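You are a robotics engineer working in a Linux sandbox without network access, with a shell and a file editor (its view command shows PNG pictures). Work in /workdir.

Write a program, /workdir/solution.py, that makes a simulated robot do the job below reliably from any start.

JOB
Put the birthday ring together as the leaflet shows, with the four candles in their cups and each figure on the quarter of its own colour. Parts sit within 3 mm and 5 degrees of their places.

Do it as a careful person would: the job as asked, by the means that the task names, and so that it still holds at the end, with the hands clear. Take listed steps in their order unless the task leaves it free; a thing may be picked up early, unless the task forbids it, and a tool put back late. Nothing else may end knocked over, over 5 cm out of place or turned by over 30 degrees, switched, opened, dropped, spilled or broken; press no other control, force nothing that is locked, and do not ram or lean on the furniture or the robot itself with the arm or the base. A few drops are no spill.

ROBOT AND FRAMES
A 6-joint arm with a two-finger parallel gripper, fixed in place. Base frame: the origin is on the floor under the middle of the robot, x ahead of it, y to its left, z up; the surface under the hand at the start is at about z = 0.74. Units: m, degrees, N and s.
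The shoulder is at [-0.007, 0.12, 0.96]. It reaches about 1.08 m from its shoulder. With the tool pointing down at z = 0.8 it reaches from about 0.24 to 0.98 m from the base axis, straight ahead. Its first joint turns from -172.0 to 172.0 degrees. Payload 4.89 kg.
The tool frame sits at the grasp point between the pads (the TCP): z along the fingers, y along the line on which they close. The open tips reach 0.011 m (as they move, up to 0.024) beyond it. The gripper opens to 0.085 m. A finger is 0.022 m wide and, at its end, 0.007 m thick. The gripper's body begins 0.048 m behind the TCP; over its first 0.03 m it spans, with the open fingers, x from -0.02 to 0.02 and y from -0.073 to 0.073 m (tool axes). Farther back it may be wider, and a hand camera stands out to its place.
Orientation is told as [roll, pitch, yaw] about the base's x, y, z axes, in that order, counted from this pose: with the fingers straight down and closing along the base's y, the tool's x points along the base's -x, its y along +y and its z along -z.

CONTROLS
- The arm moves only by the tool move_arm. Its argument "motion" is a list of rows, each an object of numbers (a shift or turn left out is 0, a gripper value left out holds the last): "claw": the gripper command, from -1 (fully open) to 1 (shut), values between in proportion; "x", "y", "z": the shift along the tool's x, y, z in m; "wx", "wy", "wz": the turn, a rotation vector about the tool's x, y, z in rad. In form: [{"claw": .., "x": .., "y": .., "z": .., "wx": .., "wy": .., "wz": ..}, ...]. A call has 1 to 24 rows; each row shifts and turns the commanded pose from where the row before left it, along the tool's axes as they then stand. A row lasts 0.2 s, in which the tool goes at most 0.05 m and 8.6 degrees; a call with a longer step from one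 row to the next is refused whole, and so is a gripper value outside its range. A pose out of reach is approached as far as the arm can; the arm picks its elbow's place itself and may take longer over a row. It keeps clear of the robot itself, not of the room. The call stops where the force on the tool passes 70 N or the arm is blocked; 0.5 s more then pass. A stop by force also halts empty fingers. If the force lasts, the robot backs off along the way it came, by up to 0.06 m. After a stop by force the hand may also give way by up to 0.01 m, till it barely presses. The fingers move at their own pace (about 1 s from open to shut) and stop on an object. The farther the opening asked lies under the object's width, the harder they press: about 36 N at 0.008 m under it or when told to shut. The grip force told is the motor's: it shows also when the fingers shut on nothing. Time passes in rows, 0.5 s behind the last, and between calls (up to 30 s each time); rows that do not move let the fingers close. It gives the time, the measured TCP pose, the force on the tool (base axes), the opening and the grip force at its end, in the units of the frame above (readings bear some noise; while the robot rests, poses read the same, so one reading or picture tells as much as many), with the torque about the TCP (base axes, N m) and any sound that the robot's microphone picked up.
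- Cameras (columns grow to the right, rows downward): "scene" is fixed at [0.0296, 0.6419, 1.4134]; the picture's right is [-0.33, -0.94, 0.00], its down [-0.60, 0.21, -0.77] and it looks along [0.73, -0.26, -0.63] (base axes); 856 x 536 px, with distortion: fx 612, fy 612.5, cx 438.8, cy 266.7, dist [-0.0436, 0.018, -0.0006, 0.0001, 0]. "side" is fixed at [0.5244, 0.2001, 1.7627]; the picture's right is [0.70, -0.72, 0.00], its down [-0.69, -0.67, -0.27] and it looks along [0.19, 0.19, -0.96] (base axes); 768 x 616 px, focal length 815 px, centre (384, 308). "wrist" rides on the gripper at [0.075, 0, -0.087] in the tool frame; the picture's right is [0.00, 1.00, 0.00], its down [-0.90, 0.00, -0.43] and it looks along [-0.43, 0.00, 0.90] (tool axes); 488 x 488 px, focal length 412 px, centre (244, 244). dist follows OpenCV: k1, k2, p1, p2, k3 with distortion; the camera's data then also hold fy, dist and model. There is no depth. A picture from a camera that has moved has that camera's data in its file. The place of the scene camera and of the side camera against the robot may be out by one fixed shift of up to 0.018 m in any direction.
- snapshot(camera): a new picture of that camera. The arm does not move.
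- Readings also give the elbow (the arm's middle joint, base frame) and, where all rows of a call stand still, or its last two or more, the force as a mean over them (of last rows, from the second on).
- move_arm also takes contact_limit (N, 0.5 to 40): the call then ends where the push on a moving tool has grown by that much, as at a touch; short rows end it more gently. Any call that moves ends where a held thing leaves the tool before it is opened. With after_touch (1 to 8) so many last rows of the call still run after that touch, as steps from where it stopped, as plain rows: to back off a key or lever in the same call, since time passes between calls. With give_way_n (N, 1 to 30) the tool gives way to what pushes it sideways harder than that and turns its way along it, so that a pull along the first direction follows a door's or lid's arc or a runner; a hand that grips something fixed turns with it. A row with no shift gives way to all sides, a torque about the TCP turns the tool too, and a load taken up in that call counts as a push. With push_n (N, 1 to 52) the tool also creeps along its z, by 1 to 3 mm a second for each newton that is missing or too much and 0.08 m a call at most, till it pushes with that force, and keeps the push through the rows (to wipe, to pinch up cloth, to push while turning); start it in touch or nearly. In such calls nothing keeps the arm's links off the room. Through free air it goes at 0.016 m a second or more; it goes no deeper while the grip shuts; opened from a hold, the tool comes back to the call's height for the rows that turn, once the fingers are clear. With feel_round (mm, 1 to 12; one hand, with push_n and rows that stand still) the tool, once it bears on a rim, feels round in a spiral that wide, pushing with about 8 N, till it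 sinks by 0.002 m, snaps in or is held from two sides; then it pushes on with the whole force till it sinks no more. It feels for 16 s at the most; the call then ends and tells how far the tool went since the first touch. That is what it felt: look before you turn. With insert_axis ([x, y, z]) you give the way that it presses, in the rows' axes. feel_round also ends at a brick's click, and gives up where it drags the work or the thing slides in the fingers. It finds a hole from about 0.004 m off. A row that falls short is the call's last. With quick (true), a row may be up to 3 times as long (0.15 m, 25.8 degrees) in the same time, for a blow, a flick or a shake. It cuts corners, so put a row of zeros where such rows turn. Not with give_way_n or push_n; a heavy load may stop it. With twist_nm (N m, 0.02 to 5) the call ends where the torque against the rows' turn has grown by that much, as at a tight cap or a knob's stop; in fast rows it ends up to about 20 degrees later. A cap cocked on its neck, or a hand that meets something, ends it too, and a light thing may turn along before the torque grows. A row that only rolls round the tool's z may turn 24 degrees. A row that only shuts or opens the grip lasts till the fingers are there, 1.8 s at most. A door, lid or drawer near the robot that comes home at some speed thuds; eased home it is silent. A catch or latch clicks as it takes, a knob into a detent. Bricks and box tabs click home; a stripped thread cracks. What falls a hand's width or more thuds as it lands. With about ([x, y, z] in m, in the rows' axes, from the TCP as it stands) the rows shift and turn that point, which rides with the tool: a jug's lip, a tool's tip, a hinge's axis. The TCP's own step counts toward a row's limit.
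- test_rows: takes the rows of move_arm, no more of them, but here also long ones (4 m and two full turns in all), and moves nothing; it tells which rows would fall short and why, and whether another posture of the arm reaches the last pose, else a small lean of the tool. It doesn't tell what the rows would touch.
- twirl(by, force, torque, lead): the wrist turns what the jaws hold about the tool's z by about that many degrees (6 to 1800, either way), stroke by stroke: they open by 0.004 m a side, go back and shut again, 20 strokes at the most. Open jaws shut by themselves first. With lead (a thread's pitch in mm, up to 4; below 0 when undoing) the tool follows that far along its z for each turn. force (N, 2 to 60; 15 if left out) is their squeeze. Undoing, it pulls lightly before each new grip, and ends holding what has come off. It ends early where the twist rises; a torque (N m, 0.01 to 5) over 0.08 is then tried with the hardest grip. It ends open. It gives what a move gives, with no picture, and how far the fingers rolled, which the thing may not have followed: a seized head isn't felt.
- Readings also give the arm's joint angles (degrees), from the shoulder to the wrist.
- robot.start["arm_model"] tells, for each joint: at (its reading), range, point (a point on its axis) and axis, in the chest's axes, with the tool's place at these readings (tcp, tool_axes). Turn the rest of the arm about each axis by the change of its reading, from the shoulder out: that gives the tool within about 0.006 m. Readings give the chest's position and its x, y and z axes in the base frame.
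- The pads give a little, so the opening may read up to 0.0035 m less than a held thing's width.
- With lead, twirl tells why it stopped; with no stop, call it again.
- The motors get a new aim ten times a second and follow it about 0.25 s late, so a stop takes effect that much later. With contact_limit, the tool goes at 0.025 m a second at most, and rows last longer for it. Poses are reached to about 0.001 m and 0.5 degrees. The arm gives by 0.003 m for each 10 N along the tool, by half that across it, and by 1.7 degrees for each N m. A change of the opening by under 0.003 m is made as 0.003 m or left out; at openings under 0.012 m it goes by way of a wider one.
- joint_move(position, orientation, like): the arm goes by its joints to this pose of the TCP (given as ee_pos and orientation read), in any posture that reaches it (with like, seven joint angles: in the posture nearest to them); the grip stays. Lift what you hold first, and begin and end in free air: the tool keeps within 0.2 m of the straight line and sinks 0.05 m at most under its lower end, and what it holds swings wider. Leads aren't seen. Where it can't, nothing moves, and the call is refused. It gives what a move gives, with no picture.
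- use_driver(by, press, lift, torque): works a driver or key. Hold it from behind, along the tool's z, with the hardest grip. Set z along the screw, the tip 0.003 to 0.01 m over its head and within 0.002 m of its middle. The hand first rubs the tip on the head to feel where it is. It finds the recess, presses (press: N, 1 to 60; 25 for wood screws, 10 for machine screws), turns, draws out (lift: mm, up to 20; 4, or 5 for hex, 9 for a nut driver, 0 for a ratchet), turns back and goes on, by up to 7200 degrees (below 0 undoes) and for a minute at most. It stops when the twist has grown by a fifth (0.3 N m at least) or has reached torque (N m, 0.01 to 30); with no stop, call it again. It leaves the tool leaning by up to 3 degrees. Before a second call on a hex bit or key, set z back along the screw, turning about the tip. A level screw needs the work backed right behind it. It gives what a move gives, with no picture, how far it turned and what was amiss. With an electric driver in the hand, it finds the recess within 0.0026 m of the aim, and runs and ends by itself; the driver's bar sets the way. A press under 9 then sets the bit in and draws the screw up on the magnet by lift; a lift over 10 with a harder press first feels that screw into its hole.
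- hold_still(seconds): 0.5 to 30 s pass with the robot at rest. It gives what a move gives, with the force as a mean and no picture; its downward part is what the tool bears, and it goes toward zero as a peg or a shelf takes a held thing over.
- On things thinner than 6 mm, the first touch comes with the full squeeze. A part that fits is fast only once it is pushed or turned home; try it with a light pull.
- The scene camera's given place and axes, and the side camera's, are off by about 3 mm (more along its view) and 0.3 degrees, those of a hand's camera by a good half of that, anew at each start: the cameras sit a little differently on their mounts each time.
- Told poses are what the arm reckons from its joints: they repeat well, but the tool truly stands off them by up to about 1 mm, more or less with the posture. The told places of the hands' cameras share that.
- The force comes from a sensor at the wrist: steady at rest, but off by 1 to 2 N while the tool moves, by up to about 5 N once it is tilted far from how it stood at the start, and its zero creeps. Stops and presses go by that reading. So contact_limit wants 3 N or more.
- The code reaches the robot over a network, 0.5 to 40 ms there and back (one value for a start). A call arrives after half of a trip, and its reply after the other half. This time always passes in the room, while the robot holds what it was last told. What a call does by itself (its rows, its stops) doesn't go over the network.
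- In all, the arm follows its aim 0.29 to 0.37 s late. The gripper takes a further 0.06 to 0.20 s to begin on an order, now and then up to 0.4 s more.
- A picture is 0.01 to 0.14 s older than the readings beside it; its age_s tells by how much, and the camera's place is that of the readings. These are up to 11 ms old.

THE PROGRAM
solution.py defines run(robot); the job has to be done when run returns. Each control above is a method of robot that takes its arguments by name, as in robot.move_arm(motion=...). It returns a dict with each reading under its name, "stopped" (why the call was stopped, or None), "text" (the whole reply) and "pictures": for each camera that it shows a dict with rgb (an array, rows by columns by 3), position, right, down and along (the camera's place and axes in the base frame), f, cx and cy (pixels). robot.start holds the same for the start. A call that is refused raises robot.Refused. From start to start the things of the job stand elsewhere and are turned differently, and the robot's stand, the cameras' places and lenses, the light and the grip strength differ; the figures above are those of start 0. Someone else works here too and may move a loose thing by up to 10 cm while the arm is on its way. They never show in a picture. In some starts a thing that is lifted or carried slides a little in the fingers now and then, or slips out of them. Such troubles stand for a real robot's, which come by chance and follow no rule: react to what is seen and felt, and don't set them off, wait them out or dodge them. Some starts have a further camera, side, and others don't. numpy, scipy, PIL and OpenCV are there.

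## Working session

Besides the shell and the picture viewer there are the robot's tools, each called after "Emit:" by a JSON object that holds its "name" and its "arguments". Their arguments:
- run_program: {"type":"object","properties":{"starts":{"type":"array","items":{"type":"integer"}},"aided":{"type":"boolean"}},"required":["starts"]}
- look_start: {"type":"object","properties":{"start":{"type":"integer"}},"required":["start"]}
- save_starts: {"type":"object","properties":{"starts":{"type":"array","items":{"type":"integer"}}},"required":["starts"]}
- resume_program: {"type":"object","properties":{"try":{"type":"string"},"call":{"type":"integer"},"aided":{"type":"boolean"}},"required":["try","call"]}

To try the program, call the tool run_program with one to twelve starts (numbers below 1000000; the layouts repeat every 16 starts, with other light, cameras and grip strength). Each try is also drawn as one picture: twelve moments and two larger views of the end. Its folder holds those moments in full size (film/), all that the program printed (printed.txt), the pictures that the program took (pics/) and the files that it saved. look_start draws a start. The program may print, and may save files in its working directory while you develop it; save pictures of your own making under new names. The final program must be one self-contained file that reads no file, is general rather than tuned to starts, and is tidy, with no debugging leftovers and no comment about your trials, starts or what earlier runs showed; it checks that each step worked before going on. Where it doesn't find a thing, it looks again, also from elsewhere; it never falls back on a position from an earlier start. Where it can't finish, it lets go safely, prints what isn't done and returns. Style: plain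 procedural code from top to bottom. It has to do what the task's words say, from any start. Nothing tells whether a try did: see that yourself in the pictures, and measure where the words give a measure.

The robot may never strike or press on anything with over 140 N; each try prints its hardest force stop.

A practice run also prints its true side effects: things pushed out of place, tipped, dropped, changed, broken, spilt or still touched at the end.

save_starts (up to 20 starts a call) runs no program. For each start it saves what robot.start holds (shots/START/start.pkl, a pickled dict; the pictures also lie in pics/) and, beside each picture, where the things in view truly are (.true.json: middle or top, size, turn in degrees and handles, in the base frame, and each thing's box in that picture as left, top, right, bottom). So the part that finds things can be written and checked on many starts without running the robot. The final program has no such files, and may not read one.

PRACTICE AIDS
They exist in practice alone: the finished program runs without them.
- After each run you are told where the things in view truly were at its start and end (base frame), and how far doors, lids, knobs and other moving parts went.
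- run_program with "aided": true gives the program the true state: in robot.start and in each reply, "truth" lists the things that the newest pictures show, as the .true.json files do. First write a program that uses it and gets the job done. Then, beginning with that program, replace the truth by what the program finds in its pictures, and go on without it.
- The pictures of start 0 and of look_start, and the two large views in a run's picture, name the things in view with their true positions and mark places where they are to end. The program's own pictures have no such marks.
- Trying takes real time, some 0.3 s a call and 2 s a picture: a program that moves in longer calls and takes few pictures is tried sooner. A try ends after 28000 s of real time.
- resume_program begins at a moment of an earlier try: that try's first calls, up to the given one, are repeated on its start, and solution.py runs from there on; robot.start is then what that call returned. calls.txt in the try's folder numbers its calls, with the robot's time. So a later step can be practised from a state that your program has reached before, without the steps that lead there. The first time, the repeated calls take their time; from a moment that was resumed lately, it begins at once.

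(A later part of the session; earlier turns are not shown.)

```bash
cd /workdir && mkdir -p dev && cat > dev/base.py <<'EOF'
import math, pickle, time
import numpy as np, cv2
from scipy.spatial.transform import Rotation as Rot
R0 = np.diag([-1.0, 1.0, -1.0])
CAM_P = np.array([0.075, 0, -0.087])
S = {}
def rz(a): return Rot.from_euler('z', a, degrees=True).as_matrix()
def ry(a): return Rot.from_euler('y', a, degrees=True).as_matrix()
def note(r):
    S['r'] = r
    S['p'] = np.array(r['ee_pos'], float)
    S['R'] = Rot.from_euler('xyz', r['orientation'], degrees=True).as_matrix() @ R0
    return r
def rows_to(p0, Ra, p1, Rb, step=0.04, turn=7.5):
    w = Rot.from_matrix(Ra.T @ Rb).as_rotvec()
    n = max(1, int(math.ceil(max(np.linalg.norm(p1 - p0) / step, math.degrees(np.linalg.norm(w)) / turn))))
    rows = []
    for i in range(n):
        Ri = Ra @ Rot.from_rotvec(w * i / n).as_matrix()
        d = Ri.T @ (p1 - p0) / n
        rows.append(dict(zip(['x', 'y', 'z', 'wx', 'wy', 'wz'], map(float, [*d, *(w / n)]))))
    return rows
def goto(robot, p, R, claw=None, step=0.04, **kw):
    p = np.array(p, float)
    rows = rows_to(S['p'], S['R'], p, R, step)
    if claw is not None: rows[0]['claw'] = claw
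    for i in range(0, len(rows), 24):
        r = note(robot.move_arm(motion=rows[i:i + 24], **kw))
    print('goto', np.round(p, 4), 'err mm', np.round((S['p'] - p) * 1000, 1), 'deg', round(math.degrees(np.linalg.norm(Rot.from_matrix(S['R'].T @ R).as_rotvec())), 2), r['stopped'], 't', r['t'], list(r['pictures']))
    return r
def shot(robot, name, cam='wrist'):
    r = note(robot.snapshot(camera=cam))
    pickle.dump(r, open(name + '.pkl', 'wb'))
    return r
def view_pose(target, dist, yaw, lean):
    """tool pose so that the camera axis hits target from dist; lean = tool tilt (fingers toward heading yaw)"""
    R = rz(yaw) @ ry(-lean) @ R0
    along = R @ np.array([-0.43, 0, 0.903])
    return np.array(target) - dist * along - R @ CAM_P, R
EOF
cat > dev/ex1.py <<'EOF'
def run(robot):
    note(robot.start)
    print(robot.start['truth'][:2] if 'truth' in robot.start else None)
    T = robot.start['truth']
    print(type(T))
    red = [t for t in T if t['name'] == 'ring quarter' and t['centre'][2] < 0.76][0]
    c = np.array(red['centre'])
    p, R = view_pose(c, 0.33, 35, 0)
    r = goto(robot, p, R)
    print(r['text'])
    r = shot(robot, 'a0'); print(r['text']); print(r.keys())
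    k = 0
    for yaw, lean, d in [(35, 0, 0.22), (35, 15, 0.2), (90, 0, 0.22), (-20, 0, 0.22), (-70, 0, 0.24), (140, 0, 0.24), (35, 0, 0.17)]:
        p, R = view_pose(c, d, yaw, lean)
        goto(robot, p, R)
        shot(robot, 'red%d' % k); k += 1
    goto(robot, S['p'] + [-0.05, -0.05, 0.12], rz(35) @ R0)
    for nm in ['wooden egg', 'wooden beehive', 'wooden spruce', 'wooden toadstool', 'candle cup', 'birthday candle']:
        ts = sorted([t for t in T if t['name'] == nm], key=lambda t: np.hypot(*t['centre'][:2]))
        t = ts[0]
        if any(x['tilt'] for x in ts): t = max(ts, key=lambda t: t['tilt'])
        c = np.array(t['centre'])
        for j, (yaw, lean, d) in enumerate([(45, 0, 0.2), (45, 30, 0.2)]):
            p, R = view_pose(c, d + (0.04 if 'candle' in nm else 0), yaw, lean)
            goto(robot, [p[0], p[1], 0.93], R)
            goto(robot, p, R)
            shot(robot, nm.split()[-1] + str(j))
            goto(robot, [p[0], p[1], 0.93], R)
EOF
cat dev/base.py dev/ex1.py > solution.py
python3 -c "
import json,pickle,numpy as np,glob
for i in [0,16,2,18,4,20,9,25,11,27]+list(range(100,115)):
    s=pickle.load(open(f'shots/{i}/start.pkl','rb'))
    th={}
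    for cam in s['pictures']:
        for t in json.load(open(f'shots/{i}/pics/000_{cam}.true.json'))['things']:
            th[(t['name'],tuple(t['centre']))]=t
    print(i,i%16,list(s['pictures']),s['ee_pos'],len(th),[(t['name'],t['centre'],t['yaw'],t['tilt']) for t in th.values() if t['tilt'] or t['foot_top_z'][0]<0.743])
"
```

```text
0 0 ['scene', 'wrist', 'side'] [0.3496, 0.3159, 1.083] 16 [('ring quarter', [0.822, 0.441, 0.751], -49.0, 0), ('wooden spruce', [0.781, 0.127, 0.777], -31.0, 0)]
16 0 ['scene', 'wrist', 'side'] [0.5622, 0.2799, 1.0273] 16 [('ring quarter', [0.822, 0.441, 0.751], -49.0, 0), ('wooden spruce', [0.781, 0.127, 0.777], -31.0, 0)]
2 2 ['scene', 'wrist', 'side'] [0.3352, 0.2925, 1.0409] 16 [('ring quarter', [0.609, 0.462, 0.751], -67.0, 0), ('wooden spruce', [0.571, 0.132, 0.777], -89.0, 0)]
18 2 ['scene', 'wrist', 'side'] [0.5607, 0.0091, 1.0278] 16 [('ring quarter', [0.609, 0.462, 0.751], -67.0, 0), ('wooden spruce', [0.571, 0.132, 0.777], -89.0, 0)]
4 4 ['scene', 'wrist', 'side'] [0.474, 0.2717, 1.0614] 16 [('ring quarter', [0.7, 0.46, 0.751], -76.0, 0), ('wooden toadstool', [0.659, 0.006, 0.755], -50.0, 74)]
20 4 ['scene', 'wrist', 'side'] [0.4402, 0.296, 1.0592] 16 [('ring quarter', [0.7, 0.46, 0.751], -76.0, 0), ('wooden toadstool', [0.659, 0.006, 0.755], -50.0, 74)]
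9 9 ['scene', 'wrist', 'side'] [0.4535, 0.281, 0.9861] 16 [('ring quarter', [0.772, 0.427, 0.751], -56.0, 0), ('candle cup', [0.708, 0.619, 0.753], -39.0, 66)]
25 9 ['scene', 'wrist', 'side'] [0.4547, 0.2426, 1.0445] 16 [('ring quarter', [0.772, 0.427, 0.751], -56.0, 0), ('candle cup', [0.708, 0.619, 0.753], -39.0, 66)]
11 11 ['scene', 'wrist', 'side'] [0.5149, 0.2094, 1.0771] 16 [('ring quarter', [0.693, 0.532, 0.751], -54.0, 0), ('candle cup', [0.632, 0.662, 0.754], -142.0, 16)]
27 11 ['scene', 'wrist', 'side'] [0.6058, 0.0136, 1.0573] 16 [('ring quarter', [0.693, 0.532, 0.751], -54.0, 0), ('candle cup', [0.632, 0.662, 0.754], -142.0, 16)]
100 4 ['scene', 'wrist', 'side'] [0.2373, 0.3816, 1.0892] 16 [('ring quarter', [0.7, 0.46, 0.751], -76.0, 0), ('wooden toadstool', [0.659, 0.006, 0.755], -50.0, 74)]
101 5 ['scene', 'wrist', 'side'] [0.3747, 0.2141, 1.0007] 16 [('ring quarter', [0.795, 0.523, 0.751], -37.0, 0)]
102 6 ['scene', 'wrist', 'side'] [0.3267, 0.4499, 1.0043] 16 [('ring quarter', [0.841, 0.426, 0.751], -27.0, 0)]
103 7 ['scene', 'wrist', 'side'] [0.3767, 0.3956, 1.0523] 16 [('ring quarter', [0.815, 0.497, 0.751], -52.0, 0)]
104 8 ['scene', 'wrist', 'side'] [0.4357, 0.307, 1.0533] 16 [('ring quarter', [0.739, 0.412, 0.751], -42.0, 0), ('wooden toadstool', [0.651, 0.028, 0.755], 86.0, 74)]
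105 9 ['scene', 'wrist', 'side'] [0.159, 0.613, 1.0893] 16 [('ring quarter', [0.772, 0.427, 0.751], -56.0, 0), ('candle cup', [0.708, 0.62, 0.753], -39.0, 66)]
106 10 ['scene', 'wrist', 'side'] [0.1656, 0.425, 1.0169] 16 [('ring quarter', [0.643, 0.531, 0.751], -62.0, 0)]
107 11 ['scene', 'wrist', 'side'] [0.178, 0.4053, 1.0529] 16 [('ring quarter', [0.693, 0.532, 0.751], -54.0, 0), ('candle cup', [0.632, 0.662, 0.754], -142.0, 16)]
108 12 ['scene', 'wrist', 'side'] [0.3552, 0.3807, 1.0134] 16 [('ring quarter', [0.777, 0.42, 0.751], -30.0, 0), ('wooden toadstool', [0.751, -0.018, 0.755], -17.0, 74)]
109 13 ['scene', 'wrist', 'side'] [0.3809, 0.3765, 1.0037] 16 [('ring quarter', [0.665, 0.473, 0.751], -60.0, 0)]
110 14 ['scene', 'wrist', 'side'] [0.557, 0.0659, 1.0404] 16 [('ring quarter', [0.783, 0.48, 0.751], -71.0, 0), ('wooden toadstool', [0.706, 0.098, 0.755], 141.0, 74)]
111 15 ['scene', 'wrist', 'side'] [0.3162, 0.468, 1.0622] 16 [('ring quarter', [0.713, 0.456, 0.751], -32.0, 0)]
112 0 ['scene', 'wrist', 'side'] [0.6171, -0.0343, 1.0261] 16 [('ring quarter', [0.822, 0.441, 0.751], -49.0, 0), ('wooden spruce', [0.781, 0.127, 0.777], -31.0, 0)]
113 1 ['scene', 'wrist', 'side'] [0.3207, 0.5033, 1.0453] 16 [('ring quarter', [0.8, 0.466, 0.751], -60.0, 0)]
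114 2 ['scene', 'wrist', 'side'] [0.1846, 0.5476, 1.0643] 16 [('ring quarter', [0.609, 0.462, 0.751], -67.0, 0), ('wooden spruce', [0.571, 0.132, 0.777], -89.0, 0)]
```

Emit:
{"name": "run_program", "arguments": {"starts": [4], "aided": true}}

```text
start 4: the program crashed; ended at 2 s after 2 calls; force stops 0; side effects: none; picture: runs/004_start4/film.png
truly, at the start (base frame, m): ring quarter middle [0.7, 0.46, 0.751], turned -76.0 degrees; candle cup middle [0.457, 0.439, 0.758], turned -44.0 degrees; birthday candle middle [0.725, 0.178, 0.794], turned -45.0 degrees; wooden toadstool middle [0.659, 0.006, 0.755], turned -50.0 degrees; ring quarter middle [0.426, 0.591, 0.77], turned -44.0 degrees; candle cup middle [0.502, 0.485, 0.758], turned -44.0 degrees; birthday candle middle [0.771, 0.223, 0.794], turned -45.0 degrees; wooden beehive middle [0.336, 0.563, 0.771], turned -44.0 degrees; ring quarter middle [0.911, 0.183, 0.77], turned -45.0 degrees; candle cup middle [0.547, 0.531, 0.758], turned -44.0 degrees; birthday candle middle [0.816, 0.269, 0.794], turned -45.0 degrees; wooden spruce middle [0.847, 0.062, 0.782], turned -45.0 degrees; ring quarter middle [0.489, 0.655, 0.77], turned -44.0 degrees; candle cup middle [0.591, 0.577, 0.758], turned -44.0 degrees; birthday candle middle [0.861, 0.314, 0.794], turned -45.0 degrees; wooden egg middle [0.397, 0.504, 0.772], turned -44.0 degrees
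truly, at the end (base frame, m): ring quarter middle [0.7, 0.46, 0.751], turned -76.0 degrees; candle cup middle [0.457, 0.439, 0.758], turned -44.0 degrees; birthday candle middle [0.725, 0.178, 0.794], turned -45.0 degrees; wooden toadstool middle [0.659, 0.006, 0.755], turned -50.0 degrees; ring quarter middle [0.426, 0.591, 0.77], turned -44.0 degrees; candle cup middle [0.502, 0.485, 0.758], turned -44.0 degrees; birthday candle middle [0.771, 0.223, 0.794], turned -45.0 degrees; wooden beehive middle [0.336, 0.563, 0.771], turned -44.0 degrees; ring quarter middle [0.911, 0.183, 0.77], turned -45.0 degrees; candle cup middle [0.547, 0.531, 0.758], turned -44.0 degrees; birthday candle middle [0.816, 0.269, 0.794], turned -45.0 degrees; wooden spruce middle [0.847, 0.062, 0.782], turned -45.0 degrees; ring quarter middle [0.489, 0.655, 0.77], turned -44.0 degrees; candle cup middle [0.591, 0.577, 0.758], turned -44.0 degrees; birthday candle middle [0.861, 0.314, 0.794], turned -45.0 degrees; wooden egg middle [0.397, 0.504, 0.772], turned -44.0 degrees
[{'name': 'ring quarter', 'centre': [0.7, 0.46, 0.751], 'size': [0.162, 0.069, 0.022], 'yaw': -76.0, 'tilt': 0, 'foot_top_z': [0.74, 0.762]}, {'name': 'candle cup', 'centre': [0.457, 0.439, 0.758], 'size': [0.033, 0.033, 0.026], 'yaw': -44.0, 'tilt': 0, 'foot_top_z': [0.745, 0.771]}]
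<class 'list'>
goto [0.6452 0.4216 0.962 ] err mm [-0.4 -0.3 -1.1] deg 0.22 None t 2.1 []
t: 2.1
ee_pos: [0.6448, 0.4213, 0.9609]
orientation: [0.1, 0.2, 35.0]
ft_force: [0.0, -0.1, -0.1]
torque: [0.01, -0.03, 0.01]
grip_width: 0.0852
grasp_force: 0.0
joint angles: [25.0, 33.3, 0.0, 73.2, 106.3, 89.9, -10.0]
elbow: [0.2679, 0.105, 1.315]
joints allow a turn about the tool's z of: [180.0, -160.0]
chest position: [-0.0, -0.0, 0.96]
chest axes: [[1.0, 0.0, 0.0], [0.0, 1.0, 0.0], [0.0, 0.0, 1.0]]
Traceback (most recent call last):
  File "solution.py", line 50, in run
    r = shot(robot, 'a0'); print(r['text']); print(r.keys())
  File "solution.py", line 32, in shot
    r = note(robot.snapshot(camera=cam))
  File "solution.py", line 11, in note
    S['p'] = np.array(r['ee_pos'], float)
                      ~^^^^^^^^^^
KeyError: 'ee_pos'
```

```bash
cd /workdir && python3 - <<'EOF'
s=open('dev/base.py').read()
s=s.replace("r = note(robot.snapshot(camera=cam))","r = robot.snapshot(camera=cam); r['pose'] = (S['p'], S['R'])")
open('dev/base.py','w').write(s)
EOF
sed -i '/robot.start\[.truth.\]\[:2\]/d; /print(type(T))/d' dev/ex1.py; cat dev/base.py dev/ex1.py > solution.py
```

```text
(no output)
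```

Emit:
{"name": "run_program", "arguments": {"starts": [4], "aided": true}}

```text
start 4: the program ran to its end; ended at 51 s after 65 calls; force stops 0; side effects: none; picture: runs/005_start4/film.png
truly, at the start (base frame, m): ring quarter middle [0.7, 0.46, 0.751], turned -76.0 degrees; candle cup middle [0.457, 0.439, 0.758], turned -44.0 degrees; birthday candle middle [0.725, 0.178, 0.794], turned -45.0 degrees; wooden toadstool middle [0.659, 0.006, 0.755], turned -50.0 degrees; ring quarter middle [0.426, 0.591, 0.77], turned -44.0 degrees; candle cup middle [0.502, 0.485, 0.758], turned -44.0 degrees; birthday candle middle [0.771, 0.223, 0.794], turned -45.0 degrees; wooden beehive middle [0.336, 0.563, 0.771], turned -44.0 degrees; ring quarter middle [0.911, 0.183, 0.77], turned -45.0 degrees; candle cup middle [0.547, 0.531, 0.758], turned -44.0 degrees; birthday candle middle [0.816, 0.269, 0.794], turned -45.0 degrees; wooden spruce middle [0.847, 0.062, 0.782], turned -45.0 degrees; ring quarter middle [0.489, 0.655, 0.77], turned -44.0 degrees; candle cup middle [0.591, 0.577, 0.758], turned -44.0 degrees; birthday candle middle [0.861, 0.314, 0.794], turned -45.0 degrees; wooden egg middle [0.397, 0.504, 0.772], turned -44.0 degrees
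truly, at the end (base frame, m): ring quarter middle [0.7, 0.46, 0.751], turned -76.0 degrees; candle cup middle [0.457, 0.439, 0.758], turned -44.0 degrees; birthday candle middle [0.725, 0.178, 0.794], turned -45.0 degrees; wooden toadstool middle [0.659, 0.006, 0.755], turned -50.0 degrees; ring quarter middle [0.426, 0.591, 0.77], turned -44.0 degrees; candle cup middle [0.502, 0.485, 0.758], turned -44.0 degrees; birthday candle middle [0.771, 0.223, 0.794], turned -45.0 degrees; wooden beehive middle [0.336, 0.563, 0.771], turned -44.0 degrees; ring quarter middle [0.911, 0.183, 0.77], turned -45.0 degrees; candle cup middle [0.547, 0.531, 0.758], turned -44.0 degrees; birthday candle middle [0.816, 0.269, 0.794], turned -45.0 degrees; wooden spruce middle [0.847, 0.062, 0.782], turned -45.0 degrees; ring quarter middle [0.489, 0.655, 0.77], turned -44.0 degrees; candle cup middle [0.591, 0.577, 0.758], turned -44.0 degrees; birthday candle middle [0.861, 0.314, 0.794], turned -45.0 degrees; wooden egg middle [0.397, 0.504, 0.772], turned -44.0 degrees
47.4  -7.1 -49. ] deg 164.8 None t 23.7 []
goto [0.3282 0.5552 0.93  ] err mm [375.5 -99.2 -48.9] deg 164.6 None t 24.6 []
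goto [0.3282 0.5552 0.8646] err mm [375.4 -99.8  16.6] deg 164.6 None t 25.5 []
goto [0.3282 0.5552 0.93  ] err mm [374.2 -99.8 -48.7] deg 164.6 None t 26.4 []
goto [0.2962 0.5232 0.93  ] err mm [405.4 -69.1 -48.7] deg 164.61 None t 27.3 []
goto [0.2962 0.5232 0.8466] err mm [404.3 -68.9  34.8] deg 164.61 None t 28.2 []
goto [0.2962 0.5232 0.93  ] err mm [403.3 -69.9 -48.8] deg 164.61 None t 29.1 []
goto [0.8392 0.0542 0.93  ] err mm [-137.8  395.7  -47.7] deg 164.11 None t 30.0 []
goto [0.8392 0.0542 0.8756] err mm [-136.6  392.6    6.7] deg 163.6 None t 30.9 []
goto [0.8392 0.0542 0.93  ] err mm [-135.4  389.6  -47.7] deg 163.6 None t 31.9 []
goto [0.8072 0.0222 0.93  ] err mm [-102.7  417.9  -47.8] deg 162.88 None t 32.8 []
goto [0.8072 0.0222 0.8576] err mm [-101.8  414.5   24.7] deg 162.21 None t 33.6 []
goto [0.8072 0.0222 0.93  ] err mm [-100.7  411.5  -47.9] deg 161.75 None t 34.7 []
goto [ 0.6512 -0.0018  0.93  ] err mm [ 55.9 431.8 -46.9] deg 162.2 None t 35.6 []
goto [ 0.6512 -0.0018  0.8486] err mm [ 55.6 428.4  33.9] deg 161.71 None t 36.5 []
goto [ 0.6512 -0.0018  0.93  ] err mm [ 56.3 424.8 -47.3] deg 161.2 None t 37.4 []
goto [ 0.6192 -0.0338  0.93  ] err mm [ 88.3 452.5 -47.4] deg 160.48 None t 38.3 []
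goto [ 0.6192 -0.0338  0.8306] err mm [ 88.  449.6  52.2] deg 159.99 None t 39.2 []
goto [ 0.6192 -0.0338  0.93  ] err mm [ 87.8 445.6 -47.3] deg 159.31 None t 40.1 []
goto [0.4371 0.4191 0.93  ] err mm [269.1  -7.2 -47.3] deg 160.19 None t 41.0 []
goto [0.4371 0.4191 0.8877] err mm [268.9  -8.2  -5.1] deg 160.19 None t 41.9 []
goto [0.4371 0.4191 0.93  ] err mm [267.8  -9.2 -47.2] deg 160.21 None t 42.8 []
goto [0.3939 0.3759 0.93  ] err mm [311.   33.4 -46.6] deg 159.24 None t 43.7 []
goto [0.3939 0.3759 0.8562] err mm [310.1  32.5  27.4] deg 158.66 None t 44.6 []
goto [0.3939 0.3759 0.93  ] err mm [309.   31.4 -46.3] deg 158.56 None t 45.6 []
goto [0.7051 0.1581 0.93  ] err mm [ -2.4 246.3 -46.3] deg 159.17 None t 46.5 []
goto [0.7051 0.1581 0.9237] err mm [ -1.3 243.9 -39.9] deg 159.19 None t 47.4 []
goto [0.7051 0.1581 0.93  ] err mm [ -1.5 240.8 -45.2] deg 158.7 None t 48.3 []
goto [0.6619 0.1149 0.93  ] err mm [ 42.5 281.  -45.2] deg 156.86 None t 49.2 []
goto [0.6619 0.1149 0.8922] err mm [ 42.3 278.7  -7.6] deg 156.46 None t 50.1 []
goto [0.6619 0.1149 0.93  ] err mm [ 42.3 275.7 -45.2] deg 155.9 None t 51.0 []
```

```bash
cd /workdir; ls runs/*start4/ | head -60
```

```text
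runs/004_start4/:
calls.txt
film
film.png
pics
printed.txt
solution.py

runs/005_start4/:
a0.pkl
beehive0.pkl
beehive1.pkl
calls.txt
candle0.pkl
candle1.pkl
cup0.pkl
cup1.pkl
egg0.pkl
egg1.pkl
film
film.png
pics
printed.txt
red0.pkl
red1.pkl
red2.pkl
red3.pkl
red4.pkl
red5.pkl
red6.pkl
solution.py
spruce0.pkl
spruce1.pkl
toadstool0.pkl
toadstool1.pkl
```

```bash
cd /workdir && head -50 runs/005_start4/printed.txt | cut -c1-200; head -20 runs/005_start4/calls.txt | cut -c1-200; ls runs/005_start4/pics | head -5
```

```text
goto [0.6452 0.4216 0.962 ] err mm [-0.4 -0.3 -1.1] deg 0.22 None t 2.1 []
t: 2.1
ee_pos: [0.6448, 0.4213, 0.9609]
orientation: [0.1, 0.2, 35.0]
ft_force: [0.0, -0.1, -0.1]
torque: [0.01, -0.03, 0.01]
grip_width: 0.0852
grasp_force: 0.0
joint angles: [25.0, 33.3, 0.0, 73.2, 106.3, 89.9, -10.0]
elbow: [0.2679, 0.105, 1.315]
joints allow a turn about the tool's z of: [180.0, -160.0]
chest position: [-0.0, -0.0, 0.96]
chest axes: [[1.0, 0.0, 0.0], [0.0, 1.0, 0.0], [0.0, 0.0, 1.0]]
taken
dict_keys(['stopped', 'text', 'taken', 'truth', 'pictures', 'pose'])
goto [0.6839 0.4488 0.8627] err mm [0.7 0.  0.8] deg 0.2 None t 3.5 []
goto [0.6715 0.44   0.8386] err mm [-0.1  0.4  0.3] deg 0.28 None t 4.9 []
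goto [0.7    0.4404 0.8627] err mm [-0.1 -0.2  0.3] deg 0.22 None t 7.2 []
goto [0.6816 0.4667 0.8627] err mm [0.3 0.1 0. ] deg 0.3 None t 11.1 []
goto [0.6904 0.4865 0.8807] err mm [-0.5 -0.2 -0.3] deg 0.17 None t 13.3 []
goto [0.7216 0.4419 0.8807] err mm [-13.9  20.2  -0.1] deg 70.6 None t 16.4 []
goto [0.7016 0.4611 0.8175] err mm [ 6.   0.4 63.1] deg 175.6 None t 17.3 []
goto [0.6576 0.4115 1.0006] err mm [  50.9   48.6 -119.9] deg 175.2 None t 18.2 []
goto [0.3892 0.4962 0.93  ] err mm [318.3 -35.9 -49.2] deg 165.1 None t 19.1 []
goto [0.3892 0.4962 0.8656] err mm [318.3 -36.9  15.2] deg 165.1 None t 20.0 []
goto [0.3892 0.4962 0.93  ] err mm [317.4 -38.  -49.3] deg 165.1 None t 20.9 []
goto [0.3572 0.4642 0.93  ] err mm [348.2  -6.2 -49.1] deg 165.46 None t 21.9 []
goto [0.3572 0.4642 0.8476] err mm [348.3  -6.9  33.2] deg 165.37 None t 22.8 []
goto [0.3572 0.4642 0.93  ] err mm [347.4  -7.1 -49. ] deg 164.8 None t 23.7 []
goto [0.3282 0.5552 0.93  ] err mm [375.5 -99.2 -48.9] deg 164.6 None t 24.6 []
goto [0.3282 0.5552 0.8646] err mm [375.4 -99.8  16.6] deg 164.6 None t 25.5 []
goto [0.3282 0.5552 0.93  ] err mm [374.2 -99.8 -48.7] deg 164.6 None t 26.4 []
goto [0.2962 0.5232 0.93  ] err mm [405.4 -69.1 -48.7] deg 164.61 None t 27.3 []
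goto [0.2962 0.5232 0.8466] err mm [404.3 -68.9  34.8] deg 164.61 None t 28.2 []
goto [0.2962 0.5232 0.93  ] err mm [403.3 -69.9 -48.8] deg 164.61 None t 29.1 []
goto [0.8392 0.0542 0.93  ] err mm [-137.8  395.7  -47.7] deg 164.11 None t 30.0 []
goto [0.8392 0.0542 0.8756] err mm [-136.6  392.6    6.7] deg 163.6 None t 30.9 []
goto [0.8392 0.0542 0.93  ] err mm [-135.4  389.6  -47.7] deg 163.6 None t 31.9 []
goto [0.8072 0.0222 0.93  ] err mm [-102.7  417.9  -47.8] deg 162.88 None t 32.8 []
goto [0.8072 0.0222 0.8576] err mm [-101.8  414.5   24.7] deg 162.21 None t 33.6 []
goto [0.8072 0.0222 0.93  ] err mm [-100.7  411.5  -47.9] deg 161.75 None t 34.7 []
goto [ 0.6512 -0.0018  0.93  ] err mm [ 55.9 431.8 -46.9] deg 162.2 None t 35.6 []
goto [ 0.6512 -0.0018  0.8486] err mm [ 55.6 428.4  33.9] deg 161.71 None t 36.5 []
goto [ 0.6512 -0.0018  0.93  ] err mm [ 56.3 424.8 -47.3] deg 161.2 None t 37.4 []
goto [ 0.6192 -0.0338  0.93  ] err mm [ 88.3 452.5 -47.4] deg 160.48 None t 38.3 []
goto [ 0.6192 -0.0338  0.8306] err mm [ 88.  449.6  52.2] deg 159.99 None t 39.2 []
goto [ 0.6192 -0.0338  0.93  ] err mm [ 87.8 445.6 -47.3] deg 159.31 None t 40.1 []
goto [0.4371 0.4191 0.93  ] err mm [269.1  -7.2 -47.3] deg 160.19 None t 41.0 []
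goto [0.4371 0.4191 0.8877] err mm [268.9  -8.2  -5.1] deg 160.19 None t 41.9 []
goto [0.4371 0.4191 0.93  ] err mm [267.8  -9.2 -47.2] deg 160.21 None t 42.8 []
1 2.1 s move_arm
2 2.2 s snapshot
3 3.5 s move_arm
4 3.5 s snapshot
5 4.9 s move_arm
6 4.9 s snapshot
7 7.2 s move_arm
8 7.2 s snapshot
9 11.1 s move_arm
10 11.2 s snapshot
11 13.3 s move_arm
12 13.3 s snapshot
13 16.4 s move_arm
14 16.4 s snapshot
15 17.3 s move_arm
16 17.3 s snapshot
17 18.2 s move_arm
18 19.1 s move_arm
19 20.0 s move_arm
20 20.0 s snapshot
000_scene.json
000_scene.png
000_side.json
000_side.png
000_wrist.json
```

View /workdir/v/a.png

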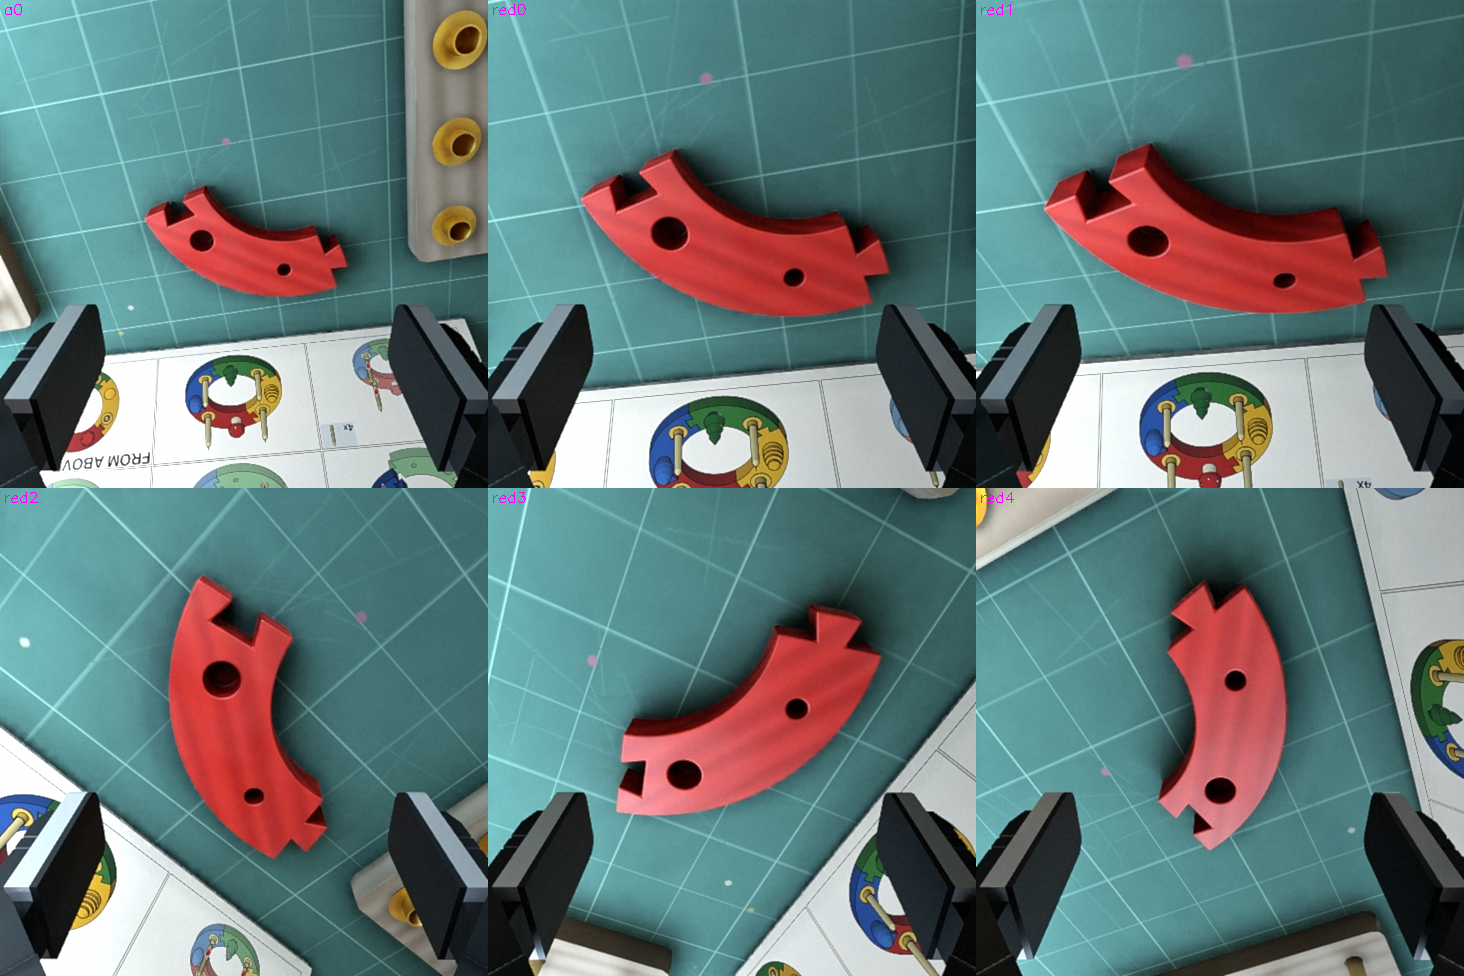

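```bash
cd /workdir && cat > dev/base.py <<'EOF'
import math, pickle, time
import numpy as np, cv2
from scipy.spatial.transform import Rotation as Rot
R0 = np.diag([-1.0, 1.0, -1.0])
CAM_P = np.array([0.0745, 0, -0.087])
S = {}
def rz(a): return Rot.from_euler('z', a, degrees=True).as_matrix()
def ry(a): return Rot.from_euler('y', a, degrees=True).as_matrix()
def note(r):
    S['r'] = r
    S['p'] = np.array(r['ee_pos'], float)
    S['R'] = Rot.from_euler('xyz', r['orientation'], degrees=True).as_matrix() @ R0
    return r
def split(R):
    z = -R[:, 2]
    ax = np.cross([0, 0, 1.0], z); s = np.linalg.norm(ax)
    sw = ax / s * math.atan2(s, z[2]) if s > 1e-9 else np.zeros(3)
    M = Rot.from_rotvec(-sw).as_matrix() @ R @ R0
    yaw = math.degrees(math.atan2(M[1, 0], M[0, 0]))
    return sw, (yaw - 25 + 180) % 360 - 180 + 25
def rows_to(p0, Ra, p1, Rb, step=0.04, turn=7.0):
    s0, y0 = split(Ra); s1, y1 = split(Rb)
    n = max(1, int(math.ceil(max(np.linalg.norm(p1 - p0) / step, (abs(y1 - y0) + math.degrees(np.linalg.norm(s1 - s0))) / turn))))
    Rs = [Rot.from_rotvec(s0 + (s1 - s0) * i / n).as_matrix() @ rz(y0 + (y1 - y0) * i / n) @ R0 for i in range(n + 1)]
    rows = []
    for i in range(n):
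        d = Rs[i].T @ (p1 - p0) / n
        w = Rot.from_matrix(Rs[i].T @ Rs[i + 1]).as_rotvec()
        rows.append(dict(zip(['x', 'y', 'z', 'wx', 'wy', 'wz'], map(float, [*d, *w]))))
    return rows
def goto(robot, p, R, claw=None, step=0.04, **kw):
    p = np.array(p, float)
    rows = rows_to(S['p'], S['R'], p, R, step)
    if claw is not None: rows[0]['claw'] = claw
    for i in range(0, len(rows), 24):
        r = note(robot.move_arm(motion=rows[i:i + 24], **kw))
    e = np.linalg.norm(S['p'] - p)
    if e > 0.002 or r['stopped']:
        print('goto', np.round(p, 4), 'err mm', np.round((S['p'] - p) * 1000, 1), 'deg', round(math.degrees(np.linalg.norm(Rot.from_matrix(S['R'].T @ R).as_rotvec())), 2), r['stopped'], 't', r['t'])
    return r
def shot(robot, name, cam='wrist'):
    r = robot.snapshot(camera=cam); r['pose'] = (S['p'], S['R']); r['read'] = S['r']['text']
    pickle.dump(r, open(name + '.pkl', 'wb'))
    return r
def view_pose(target, dist, yaw, lean):
    R = rz(yaw) @ ry(-lean) @ R0
    along = R @ np.array([-0.43, 0, 0.903])
    return np.array(target) - dist * along - R @ CAM_P, R
EOF
cat > dev/ex1.py <<'EOF'
def run(robot):
    note(robot.start)
    T = robot.start['truth']
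    red = [t for t in T if t['name'] == 'ring quarter' and t['centre'][2] < 0.76][0]
    c = np.array(red['centre'])
    k = 0
    p, R = view_pose(c, 0.33, 35, 0)
    goto(robot, p, R)
    for yaw, lean, d in [(35, 0, 0.2), (35, 15, 0.25), (110, 0, 0.22), (170, 0, 0.24), (-40, 0, 0.22), (-110, 0, 0.24), (-60, -20, 0.2)]:
        p, R = view_pose(c, d, yaw, lean)
        goto(robot, p, R)
        note(robot.hold_still(seconds=0.5))
        shot(robot, 'red%d' % k); k += 1
    goto(robot, [S['p'][0] - 0.05, S['p'][1] - 0.05, 0.95], rz(35) @ R0)
    for nm in ['wooden egg', 'wooden beehive', 'candle cup', 'birthday candle', 'wooden spruce', 'wooden toadstool']:
        ts = sorted([t for t in T if t['name'] == nm], key=lambda t: np.hypot(*t['centre'][:2]))
        t = ts[0]
        if any(x['tilt'] for x in ts): t = max(ts, key=lambda t: t['tilt'])
        c = np.array(t['centre'])
        for j, (yaw, lean, d) in enumerate([(45, -15, 0.17), (45, 35, 0.17), (-20, 10, 0.17)]):
            p, R = view_pose(c, d + (0.04 if 'birthday' in nm else 0), yaw, lean)
            goto(robot, [p[0], p[1], 0.93], R)
            goto(robot, p, R)
            note(robot.hold_still(seconds=0.5))
            shot(robot, nm.split()[-1] + str(j))
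            goto(robot, [p[0], p[1], 0.93], R)
    goto(robot, [0.5, 0.35, 1.0], rz(0) @ R0)
    for i, yaw in enumerate([0, 45, 90, 135]):
        goto(robot, [0.5, 0.35, 1.0], rz(yaw) @ R0, claw=[-1, 0, 0.6, 1][i])
        note(robot.move_arm(motion=[{'claw': [-1, 0, 0.6, 1][i]}]))
        print(S['r']['grip_width'], S['r']['grasp_force'])
        shot(robot, 'hand%d' % i, 'scene'); shot(robot, 'fing%d' % i)
EOF
cat dev/base.py dev/ex1.py > solution.py
```

```text
(no output)
```

Emit:
{"name": "run_program", "arguments": {"starts": [4], "aided": true}}

```text
start 4: the program ran to its end; ended at 167 s after 131 calls; force stops 0; side effects: none; picture: runs/006_start4/film.png
truly, at the start (base frame, m): ring quarter middle [0.7, 0.46, 0.751], turned -76.0 degrees; candle cup middle [0.457, 0.439, 0.758], turned -44.0 degrees; birthday candle middle [0.725, 0.178, 0.794], turned -45.0 degrees; wooden toadstool middle [0.659, 0.006, 0.755], turned -50.0 degrees; ring quarter middle [0.426, 0.591, 0.77], turned -44.0 degrees; candle cup middle [0.502, 0.485, 0.758], turned -44.0 degrees; birthday candle middle [0.771, 0.223, 0.794], turned -45.0 degrees; wooden beehive middle [0.336, 0.563, 0.771], turned -44.0 degrees; ring quarter middle [0.911, 0.183, 0.77], turned -45.0 degrees; candle cup middle [0.547, 0.531, 0.758], turned -44.0 degrees; birthday candle middle [0.816, 0.269, 0.794], turned -45.0 degrees; wooden spruce middle [0.847, 0.062, 0.782], turned -45.0 degrees; ring quarter middle [0.489, 0.655, 0.77], turned -44.0 degrees; candle cup middle [0.591, 0.577, 0.758], turned -44.0 degrees; birthday candle middle [0.861, 0.314, 0.794], turned -45.0 degrees; wooden egg middle [0.397, 0.504, 0.772], turned -44.0 degrees
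truly, at the end (base frame, m): ring quarter middle [0.7, 0.46, 0.751], turned -76.0 degrees; candle cup middle [0.457, 0.439, 0.758], turned -44.0 degrees; birthday candle middle [0.725, 0.178, 0.794], turned -45.0 degrees; wooden toadstool middle [0.659, 0.006, 0.755], turned -50.0 degrees; ring quarter middle [0.426, 0.591, 0.77], turned -44.0 degrees; candle cup middle [0.502, 0.485, 0.758], turned -44.0 degrees; birthday candle middle [0.771, 0.223, 0.794], turned -45.0 degrees; wooden beehive middle [0.336, 0.563, 0.771], turned -44.0 degrees; ring quarter middle [0.911, 0.183, 0.77], turned -45.0 degrees; candle cup middle [0.547, 0.531, 0.758], turned -44.0 degrees; birthday candle middle [0.816, 0.269, 0.794], turned -45.0 degrees; wooden spruce middle [0.847, 0.062, 0.782], turned -45.0 degrees; ring quarter middle [0.489, 0.655, 0.77], turned -44.0 degrees; candle cup middle [0.591, 0.577, 0.758], turned -44.0 degrees; birthday candle middle [0.861, 0.314, 0.794], turned -45.0 degrees; wooden egg middle [0.397, 0.504, 0.772], turned -44.0 degrees
goto [0.5  0.35 1.  ] err mm [ 1.3  0.9 -1.4] deg 0.28 None t 156.2
0.0852 0.0
0.0428 0.1
0.0168 0.0
0.0 25.2
```

```bash
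cd /workdir; cd runs/006_start4 && python3 ../../dev/mont.py ../../v/a.png 4 0.9 egg1.pkl beehive1.pkl cup1.pkl cup0.pkl candle1.pkl spruce1.pkl toadstool0.pkl toadstool2.pkl fing1.pkl fing2.pkl fing3.pkl red6.pkl
```

```text
(no output)
```

View /workdir/v/a.png

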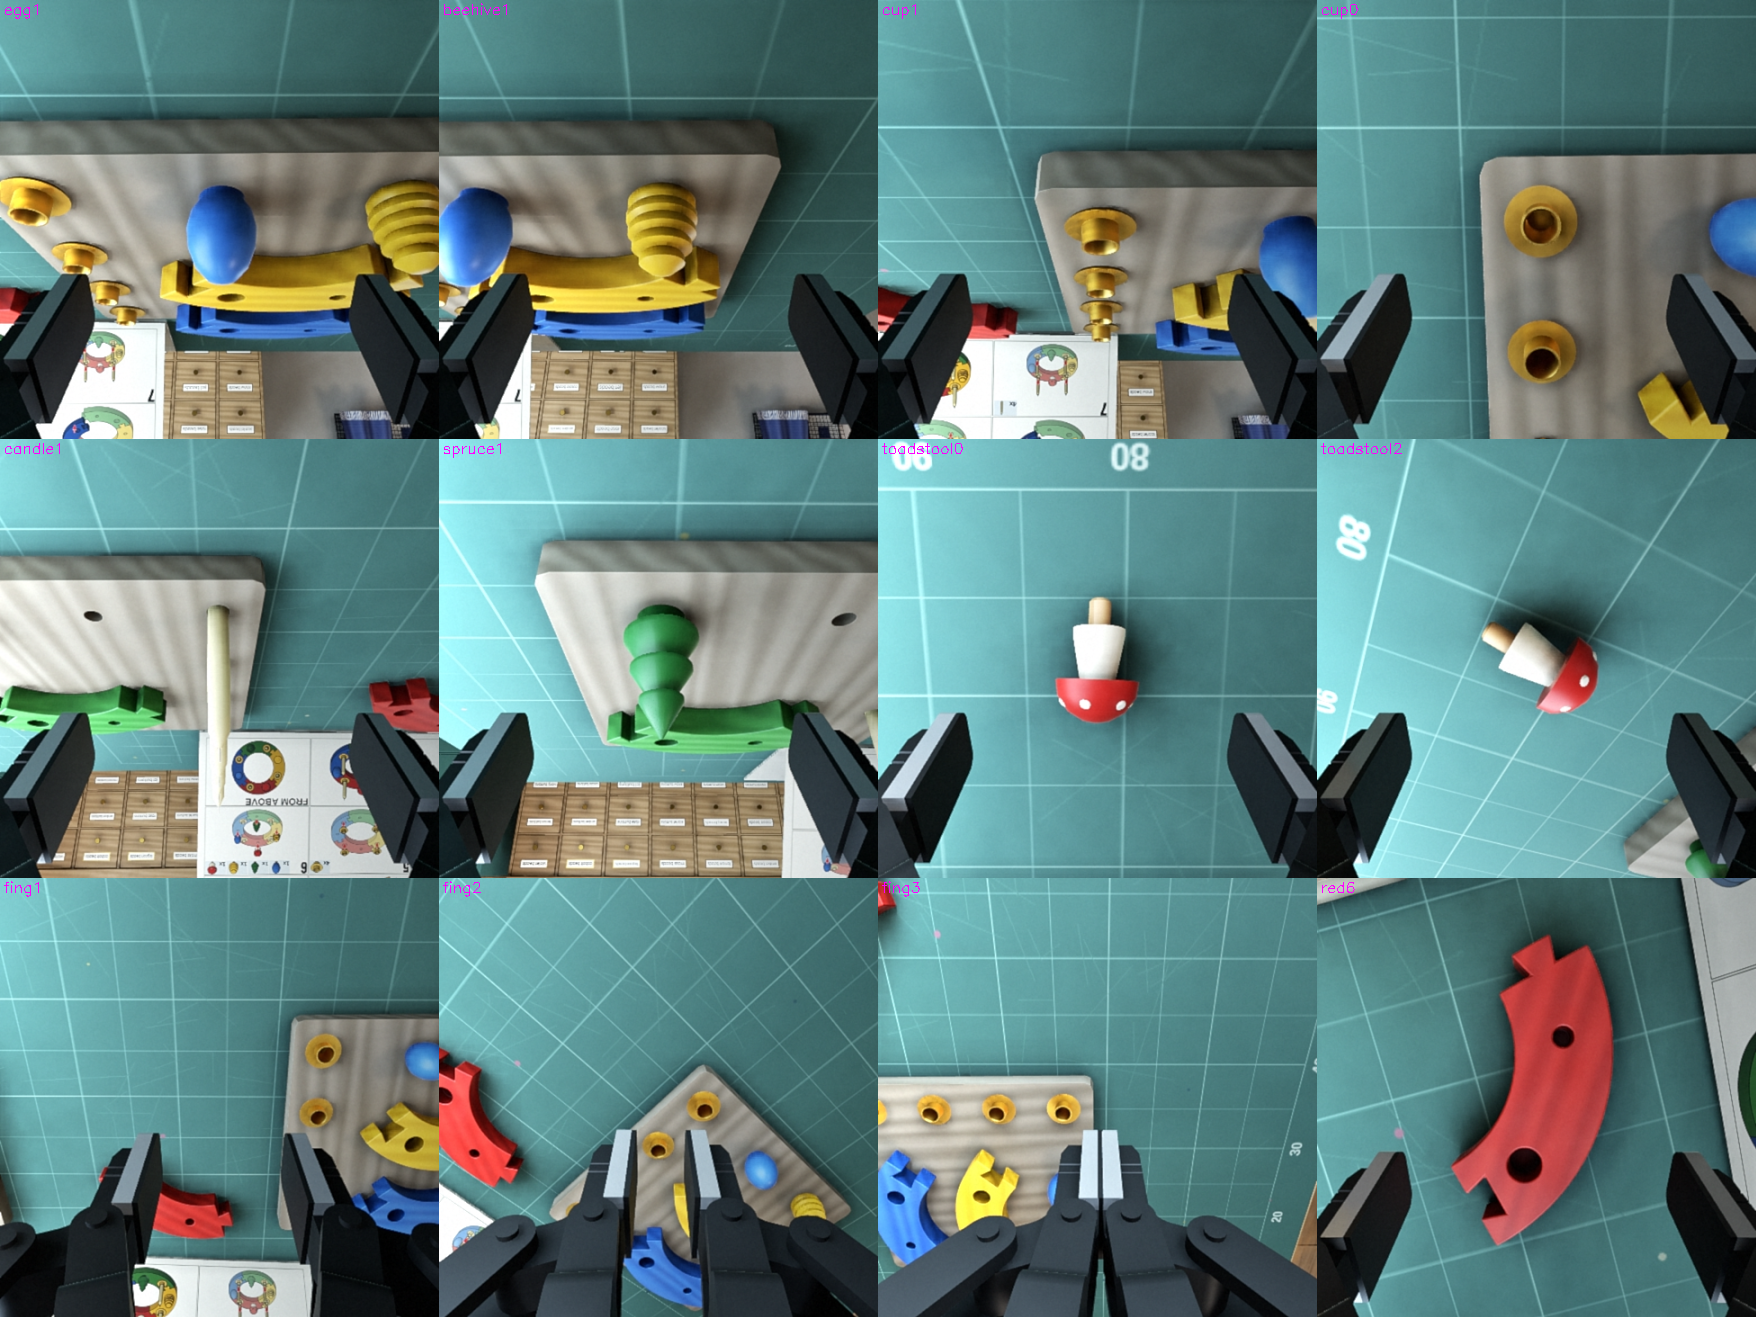

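```bash
cd /workdir && cat > dev/rect.py <<'EOF'
import pickle,cv2,numpy as np
def pic(f):
    return list(pickle.load(open(f,'rb'))['pictures'].values())[0]
def proj(p,X):
    d=X-p['position']; z=d@p['along']
    return np.stack([p['cx']+p['f']*(d@p['right'])/z,p['cy']+p['f']*(d@p['down'])/z],-1)
def rect(p,o,ex,ey,xr,yr,s,grid=10):
    xs=np.arange(xr[0],xr[1],1/s); ys=np.arange(yr[1],yr[0],-1/s)
    X=np.array(o)+xs[None,:,None]*np.array(ex)/1000+ys[:,None,None]*np.array(ey)/1000
    uv=(proj(p,X)-0.5).astype(np.float32)
    im=cv2.remap(np.ascontiguousarray(p['rgb'][:,:,::-1]),uv[...,0],uv[...,1],cv2.INTER_CUBIC)
    for x in range(int(np.ceil(xr[0]/grid))*grid,int(xr[1]),grid):
        c=int(round((x-xr[0])*s)); im[::3,c]=255; cv2.putText(im,str(x),(c+2,12),0,0.4,(0,255,255),1)
    for y in range(int(np.ceil(yr[0]/grid))*grid,int(yr[1]),grid):
        r=min(int(round((yr[1]-y)*s)),im.shape[0]-1); im[r,::3]=255; cv2.putText(im,str(y),(2,r-2),0,0.4,(0,255,255),1)
    return im
EOF
python3 - <<'EOF'
import sys; sys.path.insert(0,'dev')
from rect import *
a=np.radians(-76); ex=np.array([np.cos(a),np.sin(a),0]); ey=np.array([-np.sin(a),np.cos(a),0])
im=rect(pic('runs/006_start4/red6.pkl'),[0.7,0.46,0.762],ex,ey,(-90,90),(-45,45),8)
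cv2.imwrite('v/a.png',im)
EOF
```

```text
(no output)
```

View /workdir/v/a.png

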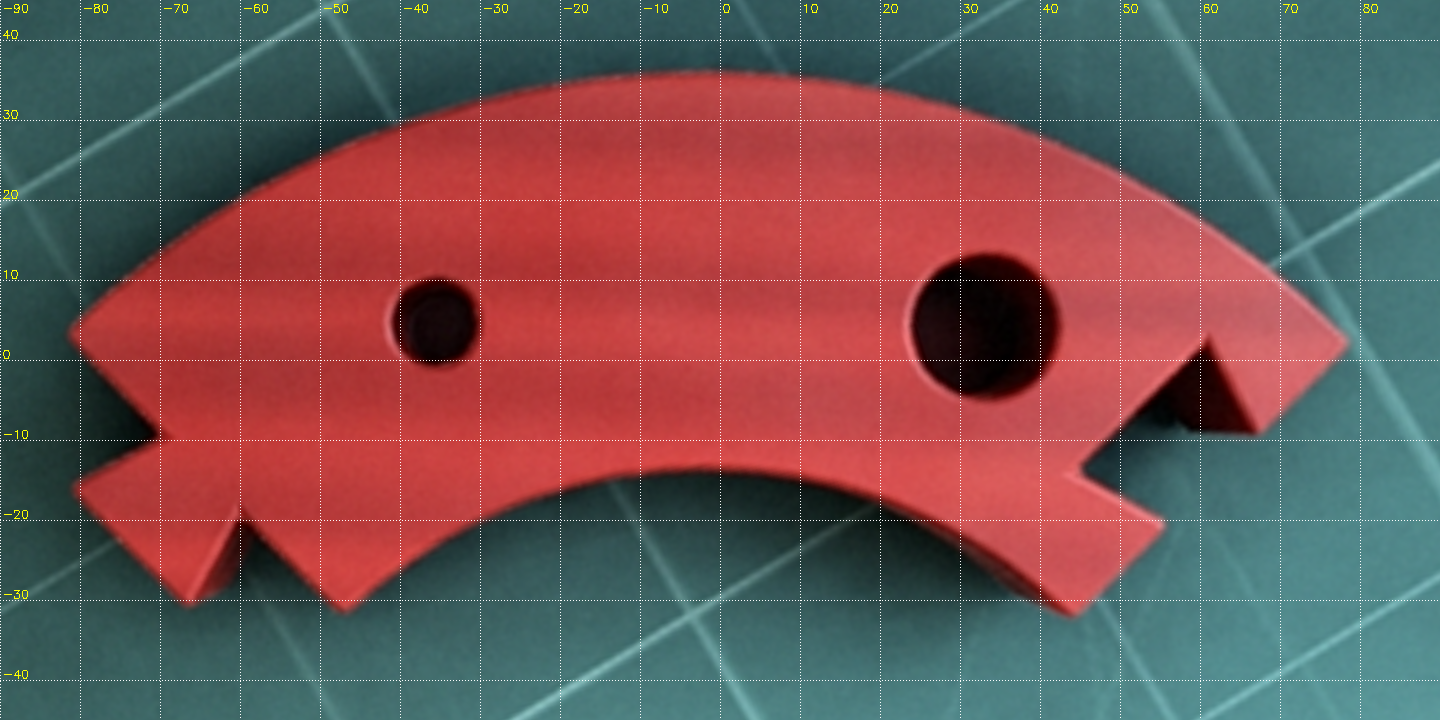

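```bash
cd /workdir && python3 - <<'EOF'
import sys; sys.path.insert(0,'dev')
from rect import *
ims=[]
for n,c,zr in [('egg',[0.397,0.504],(-10,66)),('beehive',[0.336,0.563],(-10,66)),('cup',[0.457,0.439],(-10,66)),('spruce',[0.847,0.062],(-10,66))]:
    im=rect(pic(f'runs/006_start4/{n}1.pkl'),c+[0.759],[0.707,-0.707,0],[0,0,1],(-22,22),(-14,72),8,5); ims.append(im)
p=pic('runs/006_start4/toadstool0.pkl')
a=np.radians(40); t=np.radians(74); ax=np.array([np.cos(a)*np.sin(t),np.sin(a)*np.sin(t),np.cos(t)])
ims.append(rect(p,[0.659,0.006,0.755],[np.sin(a),-np.cos(a),0],ax,(-22,22),(-43,43),8,5))
cv2.imwrite('v/a.png',np.hstack(ims))
b=[cv2.resize(pic(f'runs/006_start4/hand{i}.pkl')['rgb'][0:260,370:630,::-1],None,fx=1.7,fy=1.7,interpolation=cv2.INTER_CUBIC) for i in range(4)]
cv2.imwrite('v/b.png',np.hstack(b))
EOF
```

```text
(no output)
```

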